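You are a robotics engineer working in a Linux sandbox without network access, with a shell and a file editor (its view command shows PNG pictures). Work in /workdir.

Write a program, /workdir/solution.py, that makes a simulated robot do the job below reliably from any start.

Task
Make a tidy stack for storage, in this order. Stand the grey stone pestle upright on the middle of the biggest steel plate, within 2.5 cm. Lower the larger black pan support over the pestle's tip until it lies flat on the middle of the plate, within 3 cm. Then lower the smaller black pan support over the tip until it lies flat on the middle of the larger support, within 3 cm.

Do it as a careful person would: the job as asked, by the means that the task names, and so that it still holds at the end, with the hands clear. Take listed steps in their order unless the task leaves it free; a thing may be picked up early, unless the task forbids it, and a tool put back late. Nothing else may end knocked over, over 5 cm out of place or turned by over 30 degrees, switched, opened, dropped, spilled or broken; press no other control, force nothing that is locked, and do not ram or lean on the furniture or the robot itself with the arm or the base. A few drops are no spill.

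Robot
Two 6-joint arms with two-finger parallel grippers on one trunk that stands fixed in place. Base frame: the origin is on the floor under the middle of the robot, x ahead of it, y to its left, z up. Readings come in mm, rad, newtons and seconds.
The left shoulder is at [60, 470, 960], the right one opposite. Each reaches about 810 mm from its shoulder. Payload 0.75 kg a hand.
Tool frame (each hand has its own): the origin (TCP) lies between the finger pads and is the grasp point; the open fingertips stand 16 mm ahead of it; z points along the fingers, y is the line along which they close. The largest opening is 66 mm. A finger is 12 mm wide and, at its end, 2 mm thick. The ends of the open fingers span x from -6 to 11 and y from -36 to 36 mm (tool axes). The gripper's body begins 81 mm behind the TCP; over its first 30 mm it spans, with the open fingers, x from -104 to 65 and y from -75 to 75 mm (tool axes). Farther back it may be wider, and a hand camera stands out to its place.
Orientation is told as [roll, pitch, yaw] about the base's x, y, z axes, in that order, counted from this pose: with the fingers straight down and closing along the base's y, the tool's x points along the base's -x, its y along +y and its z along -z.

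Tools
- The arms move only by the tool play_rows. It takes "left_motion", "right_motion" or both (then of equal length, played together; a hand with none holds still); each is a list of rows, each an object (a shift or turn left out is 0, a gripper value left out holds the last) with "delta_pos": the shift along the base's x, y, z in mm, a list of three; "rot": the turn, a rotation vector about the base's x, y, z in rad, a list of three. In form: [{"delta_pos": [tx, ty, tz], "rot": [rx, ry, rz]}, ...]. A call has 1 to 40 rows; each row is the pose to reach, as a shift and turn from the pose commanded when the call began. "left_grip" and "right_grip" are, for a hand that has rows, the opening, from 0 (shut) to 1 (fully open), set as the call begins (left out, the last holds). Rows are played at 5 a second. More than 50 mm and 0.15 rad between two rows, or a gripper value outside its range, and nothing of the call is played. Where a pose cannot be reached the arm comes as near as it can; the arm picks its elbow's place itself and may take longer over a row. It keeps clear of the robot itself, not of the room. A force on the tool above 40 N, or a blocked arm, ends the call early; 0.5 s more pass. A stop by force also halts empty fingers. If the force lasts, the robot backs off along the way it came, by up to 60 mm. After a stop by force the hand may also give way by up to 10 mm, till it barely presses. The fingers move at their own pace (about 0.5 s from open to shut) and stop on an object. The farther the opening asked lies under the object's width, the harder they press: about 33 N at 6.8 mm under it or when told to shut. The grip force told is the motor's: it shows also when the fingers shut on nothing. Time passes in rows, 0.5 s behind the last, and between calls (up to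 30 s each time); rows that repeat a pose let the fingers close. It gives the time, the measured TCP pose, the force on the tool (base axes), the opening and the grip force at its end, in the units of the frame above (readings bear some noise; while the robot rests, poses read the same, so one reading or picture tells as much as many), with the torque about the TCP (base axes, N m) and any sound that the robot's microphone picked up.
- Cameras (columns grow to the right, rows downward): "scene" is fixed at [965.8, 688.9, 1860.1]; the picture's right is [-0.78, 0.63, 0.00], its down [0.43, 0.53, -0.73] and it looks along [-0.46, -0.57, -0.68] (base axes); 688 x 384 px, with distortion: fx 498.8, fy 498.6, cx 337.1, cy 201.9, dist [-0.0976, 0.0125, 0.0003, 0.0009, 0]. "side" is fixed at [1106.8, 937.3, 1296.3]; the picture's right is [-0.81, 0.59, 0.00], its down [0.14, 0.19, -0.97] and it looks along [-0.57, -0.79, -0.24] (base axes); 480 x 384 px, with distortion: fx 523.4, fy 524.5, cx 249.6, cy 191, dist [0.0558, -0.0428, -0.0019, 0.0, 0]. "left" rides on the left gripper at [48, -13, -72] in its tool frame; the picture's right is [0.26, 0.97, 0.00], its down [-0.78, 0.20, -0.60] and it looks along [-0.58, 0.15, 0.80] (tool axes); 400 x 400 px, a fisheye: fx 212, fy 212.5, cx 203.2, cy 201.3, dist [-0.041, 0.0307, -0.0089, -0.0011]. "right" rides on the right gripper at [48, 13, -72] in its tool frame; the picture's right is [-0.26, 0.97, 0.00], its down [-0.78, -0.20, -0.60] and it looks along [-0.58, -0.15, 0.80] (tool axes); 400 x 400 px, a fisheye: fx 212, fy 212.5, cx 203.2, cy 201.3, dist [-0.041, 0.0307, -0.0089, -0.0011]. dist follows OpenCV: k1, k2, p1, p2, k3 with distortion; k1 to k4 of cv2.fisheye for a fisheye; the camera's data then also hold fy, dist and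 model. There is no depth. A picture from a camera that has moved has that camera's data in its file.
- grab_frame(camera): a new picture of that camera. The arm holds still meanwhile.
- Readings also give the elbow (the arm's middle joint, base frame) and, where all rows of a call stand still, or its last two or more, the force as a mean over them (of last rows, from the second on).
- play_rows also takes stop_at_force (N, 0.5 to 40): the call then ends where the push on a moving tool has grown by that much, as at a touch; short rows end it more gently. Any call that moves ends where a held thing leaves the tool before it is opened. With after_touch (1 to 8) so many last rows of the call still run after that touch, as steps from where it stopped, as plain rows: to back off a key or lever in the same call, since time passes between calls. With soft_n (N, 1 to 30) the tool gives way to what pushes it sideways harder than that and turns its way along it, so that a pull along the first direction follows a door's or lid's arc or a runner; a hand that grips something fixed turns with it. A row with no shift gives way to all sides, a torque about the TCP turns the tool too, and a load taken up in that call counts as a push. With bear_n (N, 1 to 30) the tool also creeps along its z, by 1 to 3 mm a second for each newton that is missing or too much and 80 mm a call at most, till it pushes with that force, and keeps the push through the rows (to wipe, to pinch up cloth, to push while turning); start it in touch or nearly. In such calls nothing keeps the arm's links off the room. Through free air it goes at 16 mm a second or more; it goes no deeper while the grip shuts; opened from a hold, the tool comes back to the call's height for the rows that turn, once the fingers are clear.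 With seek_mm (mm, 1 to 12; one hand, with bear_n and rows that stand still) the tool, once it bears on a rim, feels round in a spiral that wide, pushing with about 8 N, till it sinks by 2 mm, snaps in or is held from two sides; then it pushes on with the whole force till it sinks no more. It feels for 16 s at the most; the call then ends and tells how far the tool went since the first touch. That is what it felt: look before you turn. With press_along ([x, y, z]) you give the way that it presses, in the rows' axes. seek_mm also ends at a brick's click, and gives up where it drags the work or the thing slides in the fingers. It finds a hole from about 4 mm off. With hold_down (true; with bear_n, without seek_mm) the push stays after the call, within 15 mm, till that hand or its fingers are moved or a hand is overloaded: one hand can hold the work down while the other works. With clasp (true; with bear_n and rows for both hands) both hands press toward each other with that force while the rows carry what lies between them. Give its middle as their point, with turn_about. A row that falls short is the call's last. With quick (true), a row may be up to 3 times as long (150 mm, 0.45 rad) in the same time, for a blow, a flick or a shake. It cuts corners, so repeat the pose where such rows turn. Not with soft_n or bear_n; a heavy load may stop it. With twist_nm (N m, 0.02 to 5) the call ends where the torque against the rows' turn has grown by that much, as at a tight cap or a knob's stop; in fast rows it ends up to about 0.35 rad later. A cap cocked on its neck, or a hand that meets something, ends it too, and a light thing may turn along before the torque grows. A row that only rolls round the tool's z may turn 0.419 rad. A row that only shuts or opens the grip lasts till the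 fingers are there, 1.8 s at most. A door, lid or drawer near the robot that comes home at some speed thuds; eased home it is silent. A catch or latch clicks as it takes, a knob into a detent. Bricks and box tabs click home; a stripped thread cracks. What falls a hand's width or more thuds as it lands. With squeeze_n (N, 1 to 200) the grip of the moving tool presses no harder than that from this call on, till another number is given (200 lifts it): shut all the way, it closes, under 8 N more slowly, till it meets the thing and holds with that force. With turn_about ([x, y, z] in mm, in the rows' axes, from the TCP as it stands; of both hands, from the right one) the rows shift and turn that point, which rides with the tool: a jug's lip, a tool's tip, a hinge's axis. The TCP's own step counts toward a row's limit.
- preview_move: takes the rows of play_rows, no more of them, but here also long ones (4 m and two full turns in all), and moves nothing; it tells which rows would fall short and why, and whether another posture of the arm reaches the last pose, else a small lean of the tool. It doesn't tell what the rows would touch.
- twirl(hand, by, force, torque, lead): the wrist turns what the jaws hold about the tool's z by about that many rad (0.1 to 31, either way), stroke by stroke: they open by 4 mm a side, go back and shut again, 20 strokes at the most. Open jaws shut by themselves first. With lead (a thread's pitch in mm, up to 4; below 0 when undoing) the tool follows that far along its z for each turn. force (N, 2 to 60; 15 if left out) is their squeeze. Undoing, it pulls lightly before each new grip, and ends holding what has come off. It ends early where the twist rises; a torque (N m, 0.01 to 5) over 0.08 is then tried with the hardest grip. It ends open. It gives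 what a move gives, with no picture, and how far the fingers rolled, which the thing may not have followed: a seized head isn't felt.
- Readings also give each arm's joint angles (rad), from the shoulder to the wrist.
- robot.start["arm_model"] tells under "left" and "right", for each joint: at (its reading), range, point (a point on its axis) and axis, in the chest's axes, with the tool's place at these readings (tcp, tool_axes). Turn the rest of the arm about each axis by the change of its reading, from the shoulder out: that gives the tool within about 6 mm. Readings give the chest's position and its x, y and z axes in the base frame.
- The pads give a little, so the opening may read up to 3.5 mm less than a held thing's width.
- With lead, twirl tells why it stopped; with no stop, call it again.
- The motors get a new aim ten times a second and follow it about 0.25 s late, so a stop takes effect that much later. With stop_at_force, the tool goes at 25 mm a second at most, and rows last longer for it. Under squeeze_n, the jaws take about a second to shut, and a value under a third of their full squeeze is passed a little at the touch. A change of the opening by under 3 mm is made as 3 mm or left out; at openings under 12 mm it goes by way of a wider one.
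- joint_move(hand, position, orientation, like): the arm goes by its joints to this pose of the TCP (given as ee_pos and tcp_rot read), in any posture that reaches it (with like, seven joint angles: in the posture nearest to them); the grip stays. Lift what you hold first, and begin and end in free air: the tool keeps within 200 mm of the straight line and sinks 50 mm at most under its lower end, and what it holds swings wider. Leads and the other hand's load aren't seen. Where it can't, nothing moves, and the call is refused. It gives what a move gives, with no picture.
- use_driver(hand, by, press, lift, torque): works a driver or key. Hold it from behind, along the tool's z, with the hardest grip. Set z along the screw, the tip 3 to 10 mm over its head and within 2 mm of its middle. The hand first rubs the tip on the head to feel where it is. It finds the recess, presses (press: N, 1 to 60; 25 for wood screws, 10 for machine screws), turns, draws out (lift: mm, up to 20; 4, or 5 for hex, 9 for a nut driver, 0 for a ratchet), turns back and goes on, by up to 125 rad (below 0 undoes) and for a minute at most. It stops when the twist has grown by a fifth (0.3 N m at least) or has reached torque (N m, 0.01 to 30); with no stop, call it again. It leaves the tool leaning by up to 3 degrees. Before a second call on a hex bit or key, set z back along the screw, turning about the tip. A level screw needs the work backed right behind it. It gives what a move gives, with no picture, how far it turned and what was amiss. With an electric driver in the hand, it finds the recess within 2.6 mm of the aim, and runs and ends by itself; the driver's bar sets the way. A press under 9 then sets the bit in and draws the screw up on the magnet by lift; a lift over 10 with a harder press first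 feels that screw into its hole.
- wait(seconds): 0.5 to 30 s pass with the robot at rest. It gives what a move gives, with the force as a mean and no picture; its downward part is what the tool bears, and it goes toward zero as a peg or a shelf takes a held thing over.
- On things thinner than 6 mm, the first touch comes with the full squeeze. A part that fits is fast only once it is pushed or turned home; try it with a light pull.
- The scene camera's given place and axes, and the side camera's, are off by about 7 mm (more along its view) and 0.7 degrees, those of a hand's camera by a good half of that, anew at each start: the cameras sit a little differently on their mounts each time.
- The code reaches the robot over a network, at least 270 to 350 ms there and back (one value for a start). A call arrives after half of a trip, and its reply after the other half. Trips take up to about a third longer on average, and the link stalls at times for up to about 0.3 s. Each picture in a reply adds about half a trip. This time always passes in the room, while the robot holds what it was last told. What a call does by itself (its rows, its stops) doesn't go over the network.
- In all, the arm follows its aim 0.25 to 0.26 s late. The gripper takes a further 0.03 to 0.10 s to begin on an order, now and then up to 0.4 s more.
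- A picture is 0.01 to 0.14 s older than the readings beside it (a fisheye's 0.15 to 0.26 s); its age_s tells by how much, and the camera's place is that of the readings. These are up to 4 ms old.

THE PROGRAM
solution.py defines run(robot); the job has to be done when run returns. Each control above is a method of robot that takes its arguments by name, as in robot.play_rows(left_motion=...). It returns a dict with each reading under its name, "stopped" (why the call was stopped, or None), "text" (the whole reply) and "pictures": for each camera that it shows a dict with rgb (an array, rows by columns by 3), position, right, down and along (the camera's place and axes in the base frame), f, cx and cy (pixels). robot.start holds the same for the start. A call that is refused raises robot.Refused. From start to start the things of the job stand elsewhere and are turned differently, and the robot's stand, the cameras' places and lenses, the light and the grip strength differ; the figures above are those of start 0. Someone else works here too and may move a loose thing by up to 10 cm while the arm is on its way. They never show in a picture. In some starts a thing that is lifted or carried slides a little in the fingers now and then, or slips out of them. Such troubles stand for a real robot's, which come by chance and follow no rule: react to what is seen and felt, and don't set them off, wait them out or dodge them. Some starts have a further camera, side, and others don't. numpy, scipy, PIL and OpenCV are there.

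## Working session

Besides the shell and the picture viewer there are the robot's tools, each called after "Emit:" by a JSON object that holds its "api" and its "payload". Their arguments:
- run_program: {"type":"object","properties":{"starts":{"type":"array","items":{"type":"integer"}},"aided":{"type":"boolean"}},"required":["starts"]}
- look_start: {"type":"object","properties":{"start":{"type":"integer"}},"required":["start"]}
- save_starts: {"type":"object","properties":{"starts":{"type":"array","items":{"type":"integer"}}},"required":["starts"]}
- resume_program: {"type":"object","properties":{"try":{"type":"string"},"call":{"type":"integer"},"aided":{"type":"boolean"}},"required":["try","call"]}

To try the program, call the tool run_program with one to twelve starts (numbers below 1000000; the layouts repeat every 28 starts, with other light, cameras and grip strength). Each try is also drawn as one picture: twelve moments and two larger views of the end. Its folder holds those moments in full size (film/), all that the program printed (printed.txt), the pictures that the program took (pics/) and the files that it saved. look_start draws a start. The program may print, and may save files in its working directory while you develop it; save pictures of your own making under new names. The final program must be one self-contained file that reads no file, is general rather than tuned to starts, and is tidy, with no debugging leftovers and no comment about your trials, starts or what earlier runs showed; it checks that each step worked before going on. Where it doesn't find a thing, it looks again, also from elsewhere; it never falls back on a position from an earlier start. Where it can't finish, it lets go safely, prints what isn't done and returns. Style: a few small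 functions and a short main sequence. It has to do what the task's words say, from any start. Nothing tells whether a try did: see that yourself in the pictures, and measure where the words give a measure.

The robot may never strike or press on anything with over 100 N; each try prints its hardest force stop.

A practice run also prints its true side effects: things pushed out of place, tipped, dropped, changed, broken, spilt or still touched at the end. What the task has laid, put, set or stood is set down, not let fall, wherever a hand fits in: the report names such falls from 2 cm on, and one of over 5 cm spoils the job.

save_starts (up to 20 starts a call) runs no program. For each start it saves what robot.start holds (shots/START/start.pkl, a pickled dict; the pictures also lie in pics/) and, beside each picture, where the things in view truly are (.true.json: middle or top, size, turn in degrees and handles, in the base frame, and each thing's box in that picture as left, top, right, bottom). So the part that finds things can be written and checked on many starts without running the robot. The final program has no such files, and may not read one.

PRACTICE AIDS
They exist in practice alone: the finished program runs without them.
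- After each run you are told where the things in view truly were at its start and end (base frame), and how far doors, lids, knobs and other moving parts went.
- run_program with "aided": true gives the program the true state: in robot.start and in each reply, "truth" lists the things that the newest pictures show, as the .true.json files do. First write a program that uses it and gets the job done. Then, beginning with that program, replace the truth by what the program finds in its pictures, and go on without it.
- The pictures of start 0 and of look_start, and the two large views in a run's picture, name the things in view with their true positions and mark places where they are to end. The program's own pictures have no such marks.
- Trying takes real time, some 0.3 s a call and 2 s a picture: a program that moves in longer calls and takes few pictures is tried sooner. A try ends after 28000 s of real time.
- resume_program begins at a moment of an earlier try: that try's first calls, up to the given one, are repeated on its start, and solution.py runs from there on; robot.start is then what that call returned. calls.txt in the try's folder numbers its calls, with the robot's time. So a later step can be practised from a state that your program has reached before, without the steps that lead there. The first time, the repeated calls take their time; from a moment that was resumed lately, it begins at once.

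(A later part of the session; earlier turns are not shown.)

Emit:
{"api": "run_program", "payload": {"starts": [70044,70045,70046,70047,70048,70049,70050,70051,70052,70053,70054,70055]}}

```text
start 70044: the program ran to its end; ended at 315 s after 149 calls; force stops 0; side effects: none; picture: runs/031_start70044/film.png
truly, at the start (base frame, mm): stone pestle middle [382.0, 122.0, 936.0], turned -140.0 degrees; steel dinner plate middle [570.0, 10.0, 872.0], turned 90.0 degrees; middle pan support middle [450.0, -283.0, 878.0], turned -9.0 degrees; near pan support middle [449.0, 413.0, 878.0], turned 112.0 degrees; fourth top prep drawer middle [440.0, 165.0, 717.0], slid to 0.0 (shut 0.0, open 290.0); sweet lime half middle [635.0, 205.0, 878.0], turned -90.0 degrees; fifth top prep drawer middle [440.0, -305.0, 717.0], slid to 0.0 (shut 0.0, open 290.0)
truly, at the end (base frame, mm): stone pestle middle [568.0, 8.0, 940.0], turned -164.0 degrees; steel dinner plate middle [570.0, 10.0, 872.0], turned 90.0 degrees; middle pan support middle [570.0, 9.0, 882.0], turned 69.0 degrees; near pan support middle [567.0, 8.0, 914.0], turned 31.0 degrees; mustard seed tumbler middle [600.0, -390.0, 895.0], turned -90.0 degrees; sweet lime half middle [635.0, 205.0, 878.0], turned -90.0 degrees; sweet lime half middle [645.0, 270.0, 878.0], turned -90.0 degrees; fruit plate middle [660.0, 235.0, 869.0], turned -90.0 degrees; spice box lid middle [700.0, -230.0, 932.0], turned -90.0 degrees
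truly, parts that move: fourth top prep drawer slides from 0 (shut) to 290 (open) mm: 0 at the start, 0 to 0 on the way, 0 at the end; fifth top prep drawer slides from 0 (shut) to 290 (open) mm: 0 at the start, 0 to 0 on the way, 0 at the end; coconut scraper crank turns from 0 (shut) to 360 (open) degrees: 0 at the start, 0 to 0 on the way, 0 at the end
The stack is complete.

start 70045: the program ran to its end; ended at 312 s after 147 calls; force stops 0; side effects: none; picture: runs/031_start70045/film.png
truly, at the start (base frame, mm): stone pestle middle [390.0, 178.0, 936.0], turned 14.0 degrees; steel dinner plate middle [570.0, 60.0, 872.0], turned 90.0 degrees; middle pan support middle [447.0, -246.0, 878.0], turned -13.0 degrees; near pan support middle [430.0, 404.0, 878.0], turned -90.0 degrees; fourth top prep drawer middle [440.0, 215.0, 717.0], slid to 0.0 (shut 0.0, open 290.0); fifth top prep drawer middle [440.0, -255.0, 717.0], slid to 0.0 (shut 0.0, open 290.0); sweet lime half middle [635.0, 255.0, 878.0], turned -90.0 degrees
truly, at the end (base frame, mm): stone pestle middle [564.0, 60.0, 940.0], turned 3.0 degrees; steel dinner plate middle [570.0, 60.0, 872.0], turned 90.0 degrees; middle pan support middle [561.0, 62.0, 882.0], turned 75.0 degrees; near pan support middle [561.0, 63.0, 914.0], turned -145.0 degrees; mustard seed tumbler middle [600.0, -340.0, 895.0], turned -90.0 degrees; sweet lime half middle [635.0, 255.0, 878.0], turned -90.0 degrees; sweet lime half middle [645.0, 320.0, 878.0], turned -90.0 degrees; spice box lid middle [700.0, -180.0, 932.0], turned -90.0 degrees; fruit plate middle [660.0, 285.0, 869.0], turned -90.0 degrees
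truly, parts that move: fourth top prep drawer slides from 0 (shut) to 290 (open) mm: 0 at the start, 0 to 0 on the way, 0 at the end; fifth top prep drawer slides from 0 (shut) to 290 (open) mm: 0 at the start, 0 to 0 on the way, 0 at the end; coconut scraper crank turns from 0 (shut) to 360 (open) degrees: 0 at the start, 0 to 0 on the way, 0 at the end; fifth middle prep drawer slides from 0 (shut) to 290 (open) mm: 0 at the start, 0 to 0 on the way, 0 at the end; third top prep drawer slides from 0 (shut) to 290 (open) mm: 0 at the start, 0 to 0 on the way, 0 at the end
The stack is complete.

start 70046: the program ran to its end; ended at 392 s after 184 calls; force stops 0; side effects: none; picture: runs/031_start70046/film.png
truly, at the start (base frame, mm): stone pestle middle [445.0, 171.0, 936.0], turned -36.0 degrees; steel dinner plate middle [570.0, -40.0, 872.0], turned 90.0 degrees; middle pan support middle [396.0, -417.0, 878.0], turned -135.0 degrees; near pan support middle [448.0, 351.0, 878.0], turned -72.0 degrees; large dough ball middle [647.0, 678.0, 876.0]; dough plate middle [670.0, 650.0, 869.0], turned -90.0 degrees; mustard seed tumbler middle [600.0, -440.0, 895.0], turned -90.0 degrees; small dough ball middle [687.0, 608.0, 874.0]; spice box lid middle [700.0, -280.0, 932.0], turned -90.0 degrees; stone mortar middle [650.0, 440.0, 903.0], turned -90.0 degrees; round spice box middle [700.0, -280.0, 888.0], turned -90.0 degrees; rolling pin middle [750.0, 785.0, 879.0], turned -90.0 degrees
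truly, at the end (base frame, mm): stone pestle middle [569.0, -38.0, 940.0], turned -32.0 degrees; steel dinner plate middle [570.0, -40.0, 872.0], turned 90.0 degrees; middle pan support middle [569.0, -36.0, 882.0], turned 146.0 degrees; near pan support middle [570.0, -36.0, 914.0], turned -165.0 degrees; mustard seed tumbler middle [600.0, -440.0, 895.0], turned -90.0 degrees; sweet lime half middle [645.0, 220.0, 878.0], turned -90.0 degrees; sweet lime half middle [635.0, 155.0, 878.0], turned -90.0 degrees; fruit plate middle [660.0, 185.0, 869.0], turned -90.0 degrees; spice box lid middle [700.0, -280.0, 932.0], turned -90.0 degrees; stone mortar middle [650.0, 440.0, 903.0], turned -90.0 degrees
truly, parts that move: coconut scraper crank turns from 0 (shut) to 360 (open) degrees: 0 at the start, 0 to 0 on the way, 0 at the end; fourth top prep drawer slides from 0 (shut) to 290 (open) mm: 0 at the start, 0 to 0 on the way, 0 at the end; fifth top prep drawer slides from 0 (shut) to 290 (open) mm: 0 at the start, 0 to 0 on the way, 0 at the end
The stack is complete.

start 70047: the program ran to its end; ended at 369 s after 176 calls; force stops 0; side effects: none; picture: runs/031_start70047/film.png
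truly, at the start (base frame, mm): stone pestle middle [326.0, 209.0, 936.0], turned -144.0 degrees; steel dinner plate middle [570.0, -40.0, 872.0], turned 90.0 degrees; middle pan support middle [402.0, -344.0, 878.0], turned -64.0 degrees; near pan support middle [450.0, 250.0, 878.0], turned 90.0 degrees; fourth top prep drawer middle [440.0, 115.0, 717.0], slid to 0.0 (shut 0.0, open 290.0); sweet lime half middle [635.0, 155.0, 878.0], turned -90.0 degrees; fifth top prep drawer middle [440.0, -355.0, 717.0], slid to 0.0 (shut 0.0, open 290.0); spice box lid middle [700.0, -280.0, 932.0], turned -90.0 degrees; mustard seed tumbler middle [600.0, -440.0, 895.0], turned -90.0 degrees
truly, at the end (base frame, mm): stone pestle middle [566.0, -38.0, 940.0], turned -138.0 degrees; steel dinner plate middle [570.0, -40.0, 872.0], turned 90.0 degrees; middle pan support middle [569.0, -39.0, 882.0], turned -35.0 degrees; near pan support middle [568.0, -38.0, 914.0], turned 15.0 degrees; mustard seed tumbler middle [600.0, -440.0, 895.0], turned -90.0 degrees; sweet lime half middle [645.0, 220.0, 878.0], turned -90.0 degrees; sweet lime half middle [635.0, 155.0, 878.0], turned -90.0 degrees; stone mortar middle [650.0, 440.0, 903.0], turned -90.0 degrees; fruit plate middle [660.0, 185.0, 869.0], turned -90.0 degrees; spice box lid middle [700.0, -280.0, 932.0], turned -90.0 degrees
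truly, parts that move: fourth top prep drawer slides from 0 (shut) to 290 (open) mm: 0 at the start, 0 to 0 on the way, 0 at the end; fifth top prep drawer slides from 0 (shut) to 290 (open) mm: 0 at the start, 0 to 0 on the way, 0 at the end; coconut scraper crank turns from 0 (shut) to 360 (open) degrees: 0 at the start, 0 to 0 on the way, 0 at the end; fifth middle prep drawer slides from 0 (shut) to 290 (open) mm: 0 at the start, 0 to 0 on the way, 0 at the end; fourth middle prep drawer slides from 0 (shut) to 290 (open) mm: 0 at the start, 0 to 0 on the way, 0 at the end
The stack is complete.

start 70048: the program ran to its end; ended at 497 s after 242 calls; force stops 0; side effects: none; picture: runs/031_start70048/film.png
truly, at the start (base frame, mm): stone pestle middle [493.0, 267.0, 936.0], turned 83.0 degrees; steel dinner plate middle [570.0, 60.0, 872.0], turned 90.0 degrees; middle pan support middle [427.0, -231.0, 878.0], turned -34.0 degrees; near pan support middle [428.0, 405.0, 878.0], turned -88.0 degrees; sweet lime half middle [635.0, 255.0, 878.0], turned -90.0 degrees; fourth top prep drawer middle [440.0, 215.0, 717.0], slid to 0.0 (shut 0.0, open 290.0); fifth top prep drawer middle [440.0, -255.0, 717.0], slid to 0.0 (shut 0.0, open 290.0); sweet lime half middle [645.0, 320.0, 878.0], turned -90.0 degrees
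truly, at the end (base frame, mm): stone pestle middle [569.0, 61.0, 940.0], turned 73.0 degrees; steel dinner plate middle [570.0, 60.0, 872.0], turned 90.0 degrees; middle pan support middle [569.0, 62.0, 882.0], turned -15.0 degrees; near pan support middle [569.0, 69.0, 914.0], turned -54.0 degrees; mustard seed tumbler middle [600.0, -340.0, 895.0], turned -90.0 degrees; sweet lime half middle [635.0, 255.0, 878.0], turned -90.0 degrees; sweet lime half middle [645.0, 320.0, 878.0], turned -90.0 degrees; fruit plate middle [660.0, 285.0, 869.0], turned -90.0 degrees; spice box lid middle [700.0, -180.0, 932.0], turned -90.0 degrees; sweet lime half middle [700.0, 280.0, 878.0], turned -90.0 degrees
truly, parts that move: fourth top prep drawer slides from 0 (shut) to 290 (open) mm: 0 at the start, 0 to 0 on the way, 0 at the end; fifth top prep drawer slides from 0 (shut) to 290 (open) mm: 0 at the start, 0 to 0 on the way, 0 at the end; coconut scraper crank turns from 0 (shut) to 360 (open) degrees: 0 at the start, 0 to 0 on the way, 0 at the end; third top prep drawer slides from 0 (shut) to 290 (open) mm: 0 at the start, 0 to 0 on the way, 0 at the end; fourth middle prep drawer slides from 0 (shut) to 290 (open) mm: 0 at the start, 0 to 0 on the way, 0 at the end
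Setback: the smaller support is not seen in the hand
Setback: stopped in row 7 (left hand): the held thing left the tool; the commanded pose is now the measured one
Setback: stopped in row 8 (left hand): the held thing left the tool; the commanded pose is now the measured one
The stack is complete.

start 70049: the program ran to its end; ended at 310 s after 146 calls; force stops 0; side effects: none; picture: runs/031_start70049/film.png
truly, at the start (base frame, mm): stone pestle middle [331.0, 66.0, 936.0], turned -137.0 degrees; steel dinner plate middle [570.0, 10.0, 872.0], turned 90.0 degrees; middle pan support middle [426.0, -299.0, 878.0], turned 50.0 degrees; near pan support middle [394.0, 381.0, 878.0], turned -158.0 degrees; fourth top prep drawer middle [440.0, 165.0, 717.0], slid to 0.0 (shut 0.0, open 290.0)
truly, at the end (base frame, mm): stone pestle middle [569.0, 8.0, 940.0], turned -164.0 degrees; steel dinner plate middle [570.0, 10.0, 872.0], turned 90.0 degrees; middle pan support middle [569.0, 9.0, 882.0], turned 70.0 degrees; near pan support middle [565.0, 8.0, 914.0], turned 115.0 degrees; mustard seed tumbler middle [600.0, -390.0, 895.0], turned -90.0 degrees; sweet lime half middle [635.0, 205.0, 878.0], turned -90.0 degrees; fifth top prep drawer middle [440.0, -305.0, 717.0], slid to 0.0 (shut 0.0, open 290.0); sweet lime half middle [645.0, 270.0, 878.0], turned -90.0 degrees; spice box lid middle [700.0, -230.0, 932.0], turned -90.0 degrees
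truly, parts that move: fourth top prep drawer slides from 0 (shut) to 290 (open) mm: 0 at the start, 0 to 0 on the way, 0 at the end; fifth top prep drawer slides from 0 (shut) to 290 (open) mm: 0 at the start, 0 to 0 on the way, 0 at the end; coconut scraper crank turns from 0 (shut) to 360 (open) degrees: 0 at the start, 0 to 0 on the way, 0 at the end; fifth middle prep drawer slides from 0 (shut) to 290 (open) mm: 0 at the start, 0 to 0 on the way, 0 at the end; fourth middle prep drawer slides from 0 (shut) to 290 (open) mm: 0 at the start, 0 to 0 on the way, 0 at the end
The stack is complete.

start 70050: the program ran to its end; ended at 351 s after 169 calls; force stops 0; side effects: none; picture: runs/031_start70050/film.png
truly, at the start (base frame, mm): stone pestle middle [339.0, 11.0, 936.0], turned 47.0 degrees; steel dinner plate middle [570.0, -40.0, 872.0], turned 90.0 degrees; middle pan support middle [403.0, -442.0, 878.0], turned -152.0 degrees; near pan support middle [370.0, 296.0, 878.0], turned -86.0 degrees; mustard seed tumbler middle [600.0, -440.0, 895.0], turned -90.0 degrees; spice box lid middle [700.0, -280.0, 932.0], turned -90.0 degrees; fifth top prep drawer middle [440.0, -355.0, 717.0], slid to 0.0 (shut 0.0, open 290.0); round spice box middle [700.0, -280.0, 888.0], turned -90.0 degrees; fourth top prep drawer middle [440.0, 115.0, 717.0], slid to 0.0 (shut 0.0, open 290.0); sweet lime half middle [635.0, 155.0, 878.0], turned -90.0 degrees
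truly, at the end (base frame, mm): stone pestle middle [575.0, -39.0, 940.0], turned 67.0 degrees; steel dinner plate middle [570.0, -40.0, 872.0], turned 90.0 degrees; middle pan support middle [578.0, -39.0, 882.0], turned 146.0 degrees; near pan support middle [572.0, -40.0, 914.0], turned -164.0 degrees; mustard seed tumbler middle [600.0, -440.0, 895.0], turned -90.0 degrees; spice box lid middle [700.0, -280.0, 932.0], turned -90.0 degrees; sweet lime half middle [645.0, 220.0, 878.0], turned -90.0 degrees; sweet lime half middle [635.0, 155.0, 878.0], turned -90.0 degrees
truly, parts that move: fifth top prep drawer slides from 0 (shut) to 290 (open) mm: 0 at the start, 0 to 0 on the way, 0 at the end; fourth top prep drawer slides from 0 (shut) to 290 (open) mm: 0 at the start, 0 to 0 on the way, 0 at the end; coconut scraper crank turns from 0 (shut) to 360 (open) degrees: 0 at the start, 0 to 0 on the way, 0 at the end; third top prep drawer slides from 0 (shut) to 290 (open) mm: 0 at the start, 0 to 0 on the way, 0 at the end
Setback: stopped in row 7 (left hand): the held thing left the tool; the commanded pose is now the measured one
The stack is complete.

start 70051: the program ran to its end; ended at 314 s after 150 calls; force stops 0; side effects: none; picture: runs/031_start70051/film.png
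truly, at the start (base frame, mm): stone pestle middle [344.0, 94.0, 936.0], turned -163.0 degrees; steel dinner plate middle [570.0, 10.0, 872.0], turned 90.0 degrees; middle pan support middle [437.0, -252.0, 878.0], turned -102.0 degrees; near pan support middle [431.0, 317.0, 878.0], turned -95.0 degrees; fourth top prep drawer middle [440.0, 165.0, 717.0], slid to 0.0 (shut 0.0, open 290.0); sweet lime half middle [635.0, 205.0, 878.0], turned -90.0 degrees
truly, at the end (base frame, mm): stone pestle middle [569.0, 11.0, 940.0], turned 172.0 degrees; steel dinner plate middle [570.0, 10.0, 872.0], turned 90.0 degrees; middle pan support middle [570.0, 11.0, 882.0], turned -20.0 degrees; near pan support middle [569.0, 13.0, 914.0], turned -150.0 degrees; mustard seed tumbler middle [600.0, -390.0, 895.0], turned -90.0 degrees; sweet lime half middle [635.0, 205.0, 878.0], turned -90.0 degrees; sweet lime half middle [645.0, 270.0, 878.0], turned -90.0 degrees; fruit plate middle [660.0, 235.0, 869.0], turned -90.0 degrees; spice box lid middle [700.0, -230.0, 932.0], turned -90.0 degrees
truly, parts that move: fourth top prep drawer slides from 0 (shut) to 290 (open) mm: 0 at the start, 0 to 0 on the way, 0 at the end; fifth top prep drawer slides from 0 (shut) to 290 (open) mm: 0 at the start, 0 to 0 on the way, 0 at the end; coconut scraper crank turns from 0 (shut) to 360 (open) degrees: 0 at the start, 0 to 0 on the way, 0 at the end; third top prep drawer slides from 0 (shut) to 290 (open) mm: 0 at the start, 0 to 0 on the way, 0 at the end; fourth middle prep drawer slides from 0 (shut) to 290 (open) mm: 0 at the start, 0 to 0 on the way, 0 at the end
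The stack is complete.

start 70052: the program ran to its end; ended at 309 s after 149 calls; force stops 0; side effects: none; picture: runs/031_start70052/film.png
truly, at the start (base frame, mm): stone pestle middle [324.0, 3.0, 936.0], turned 106.0 degrees; steel dinner plate middle [570.0, -40.0, 872.0], turned 90.0 degrees; middle pan support middle [424.0, -424.0, 878.0], turned 143.0 degrees; near pan support middle [365.0, 284.0, 878.0], turned -176.0 degrees; fourth top prep drawer middle [440.0, 115.0, 717.0], slid to 0.0 (shut 0.0, open 290.0); mustard seed tumbler middle [600.0, -440.0, 895.0], turned -90.0 degrees; sweet lime half middle [635.0, 155.0, 878.0], turned -90.0 degrees; spice box lid middle [700.0, -280.0, 932.0], turned -90.0 degrees; fifth top prep drawer middle [440.0, -355.0, 717.0], slid to 0.0 (shut 0.0, open 290.0); round spice box middle [700.0, -280.0, 888.0], turned -90.0 degrees; sweet lime half middle [645.0, 220.0, 878.0], turned -90.0 degrees
truly, at the end (base frame, mm): stone pestle middle [569.0, -38.0, 940.0], turned 125.0 degrees; steel dinner plate middle [570.0, -40.0, 872.0], turned 90.0 degrees; middle pan support middle [569.0, -39.0, 882.0], turned -124.0 degrees; near pan support middle [570.0, -35.0, 914.0], turned 105.0 degrees; mustard seed tumbler middle [600.0, -440.0, 895.0], turned -90.0 degrees; sweet lime half middle [645.0, 220.0, 878.0], turned -90.0 degrees; sweet lime half middle [635.0, 155.0, 878.0], turned -90.0 degrees; spice box lid middle [700.0, -280.0, 932.0], turned -90.0 degrees; stone mortar middle [650.0, 440.0, 903.0], turned -90.0 degrees; fruit plate middle [660.0, 185.0, 869.0], turned -90.0 degrees
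truly, parts that move: fourth top prep drawer slides from 0 (shut) to 290 (open) mm: 0 at the start, 0 to 0 on the way, 0 at the end; fifth top prep drawer slides from 0 (shut) to 290 (open) mm: 0 at the start, 0 to 0 on the way, 0 at the end; coconut scraper crank turns from 0 (shut) to 360 (open) degrees: 0 at the start, 0 to 0 on the way, 0 at the end; third top prep drawer slides from 0 (shut) to 290 (open) mm: 0 at the start, 0 to 0 on the way, 0 at the end; fourth middle prep drawer slides from 0 (shut) to 290 (open) mm: 0 at the start, 0 to 0 on the way, 0 at the end
The stack is complete.

start 70053: the program ran to its end; ended at 362 s after 174 calls; force stops 0; side effects: none; picture: runs/031_start70053/film.png
truly, at the start (base frame, mm): stone pestle middle [441.0, 285.0, 936.0], turned 45.0 degrees; steel dinner plate middle [570.0, 60.0, 872.0], turned 90.0 degrees; middle pan support middle [441.0, -234.0, 878.0], turned 18.0 degrees; near pan support middle [433.0, 470.0, 878.0], turned 92.0 degrees; sweet lime half middle [635.0, 255.0, 878.0], turned -90.0 degrees; sweet lime half middle [645.0, 320.0, 878.0], turned -90.0 degrees; fourth top prep drawer middle [440.0, 215.0, 717.0], slid to 0.0 (shut 0.0, open 290.0); fruit plate middle [660.0, 285.0, 869.0], turned -90.0 degrees; sweet lime half middle [700.0, 280.0, 878.0], turned -90.0 degrees; fifth top prep drawer middle [440.0, -255.0, 717.0], slid to 0.0 (shut 0.0, open 290.0)
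truly, at the end (base frame, mm): stone pestle middle [573.0, 60.0, 940.0], turned 35.0 degrees; steel dinner plate middle [570.0, 60.0, 872.0], turned 90.0 degrees; middle pan support middle [573.0, 60.0, 882.0], turned 75.0 degrees; near pan support middle [573.0, 62.0, 914.0], turned 125.0 degrees; mustard seed tumbler middle [600.0, -340.0, 895.0], turned -90.0 degrees; sweet lime half middle [635.0, 255.0, 878.0], turned -90.0 degrees; sweet lime half middle [645.0, 320.0, 878.0], turned -90.0 degrees; fifth top prep drawer middle [440.0, -255.0, 717.0], slid to 0.0 (shut 0.0, open 290.0); fruit plate middle [660.0, 285.0, 869.0], turned -90.0 degrees; spice box lid middle [700.0, -180.0, 932.0], turned -90.0 degrees
truly, parts that move: fourth top prep drawer slides from 0 (shut) to 290 (open) mm: 0 at the start, 0 to 0 on the way, 0 at the end; fifth top prep drawer slides from 0 (shut) to 290 (open) mm: 0 at the start, 0 to 0 on the way, 0 at the end; coconut scraper crank turns from 0 (shut) to 360 (open) degrees: 0 at the start, 0 to 0 on the way, 0 at the end; third top prep drawer slides from 0 (shut) to 290 (open) mm: 0 at the start, 0 to 0 on the way, 0 at the end
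Setback: stopped in row 6 (left hand): the held thing left the tool; the commanded pose is now the measured one
The stack is complete.

start 70054: the program ran to its end; ended at 315 s after 156 calls; force stops 0; side effects: none; picture: runs/031_start70054/film.png
truly, at the start (base frame, mm): stone pestle middle [361.0, -37.0, 936.0], turned -60.0 degrees; steel dinner plate middle [570.0, -40.0, 872.0], turned 90.0 degrees; middle pan support middle [396.0, -364.0, 878.0], turned 116.0 degrees; near pan support middle [405.0, 265.0, 878.0], turned 1.0 degrees; fourth top prep drawer middle [440.0, 115.0, 717.0], slid to 0.0 (shut 0.0, open 290.0); sweet lime half middle [635.0, 155.0, 878.0], turned -90.0 degrees; fifth top prep drawer middle [440.0, -355.0, 717.0], slid to 0.0 (shut 0.0, open 290.0); mustard seed tumbler middle [600.0, -440.0, 895.0], turned -90.0 degrees; spice box lid middle [700.0, -280.0, 932.0], turned -90.0 degrees
truly, at the end (base frame, mm): stone pestle middle [572.0, -40.0, 940.0], turned -40.0 degrees; steel dinner plate middle [570.0, -40.0, 872.0], turned 90.0 degrees; middle pan support middle [573.0, -41.0, 882.0], turned 145.0 degrees; near pan support middle [574.0, -38.0, 914.0], turned -74.0 degrees; sweet lime half middle [645.0, 220.0, 878.0], turned -90.0 degrees; mustard seed tumbler middle [600.0, -440.0, 895.0], turned -90.0 degrees; sweet lime half middle [635.0, 155.0, 878.0], turned -90.0 degrees; stone mortar middle [650.0, 440.0, 903.0], turned -90.0 degrees; fruit plate middle [660.0, 185.0, 869.0], turned -90.0 degrees; spice box lid middle [700.0, -280.0, 932.0], turned -90.0 degrees
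truly, parts that move: fourth top prep drawer slides from 0 (shut) to 290 (open) mm: 0 at the start, 0 to 0 on the way, 0 at the end; fifth top prep drawer slides from 0 (shut) to 290 (open) mm: 0 at the start, 0 to 0 on the way, 0 at the end; coconut scraper crank turns from 0 (shut) to 360 (open) degrees: 0 at the start, 0 to 0 on the way, 0 at the end; fifth middle prep drawer slides from 0 (shut) to 290 (open) mm: 0 at the start, 0 to 0 on the way, 0 at the end; fourth middle prep drawer slides from 0 (shut) to 290 (open) mm: 0 at the start, 0 to 0 on the way, 0 at the end
The stack is complete.

start 70055: the program ran to its end; ended at 396 s after 186 calls; force stops 0; side effects: none; picture: runs/031_start70055/film.png
truly, at the start (base frame, mm): stone pestle middle [384.0, 185.0, 936.0], turned 1.0 degrees; steel dinner plate middle [570.0, 60.0, 872.0], turned 90.0 degrees; middle pan support middle [392.0, -297.0, 878.0], turned 176.0 degrees; near pan support middle [417.0, 311.0, 878.0], turned -86.0 degrees; fourth top prep drawer middle [440.0, 215.0, 717.0], slid to 0.0 (shut 0.0, open 290.0); sweet lime half middle [635.0, 255.0, 878.0], turned -90.0 degrees; sweet lime half middle [645.0, 320.0, 878.0], turned -90.0 degrees; fruit plate middle [660.0, 285.0, 869.0], turned -90.0 degrees
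truly, at the end (base frame, mm): stone pestle middle [568.0, 62.0, 940.0], turned -10.0 degrees; steel dinner plate middle [570.0, 60.0, 872.0], turned 90.0 degrees; middle pan support middle [567.0, 62.0, 882.0], turned -106.0 degrees; near pan support middle [565.0, 59.0, 914.0], turned -145.0 degrees; mustard seed tumbler middle [600.0, -340.0, 895.0], turned -90.0 degrees; sweet lime half middle [635.0, 255.0, 878.0], turned -90.0 degrees; sweet lime half middle [645.0, 320.0, 878.0], turned -90.0 degrees; fifth top prep drawer middle [440.0, -255.0, 717.0], slid to 0.0 (shut 0.0, open 290.0); fruit plate middle [660.0, 285.0, 869.0], turned -90.0 degrees; spice box lid middle [700.0, -180.0, 932.0], turned -90.0 degrees
truly, parts that move: fourth top prep drawer slides from 0 (shut) to 290 (open) mm: 0 at the start, 0 to 0 on the way, 0 at the end; fifth top prep drawer slides from 0 (shut) to 290 (open) mm: 0 at the start, 0 to 0 on the way, 0 at the end; coconut scraper crank turns from 0 (shut) to 360 (open) degrees: 0 at the start, 0 to 0 on the way, 0 at the end; fifth middle prep drawer slides from 0 (shut) to 290 (open) mm: 0 at the start, 0 to 0 on the way, 0 at the end; fourth middle prep drawer slides from 0 (shut) to 290 (open) mm: 0 at the start, 0 to 0 on the way, 0 at the end
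Setback: stopped in row 10 (right hand): the held thing left the tool; the commanded pose is now the measured one
Setback: stopped in row 5 (right hand): the held thing left the tool; the commanded pose is now the measured one
The stack is complete.
```

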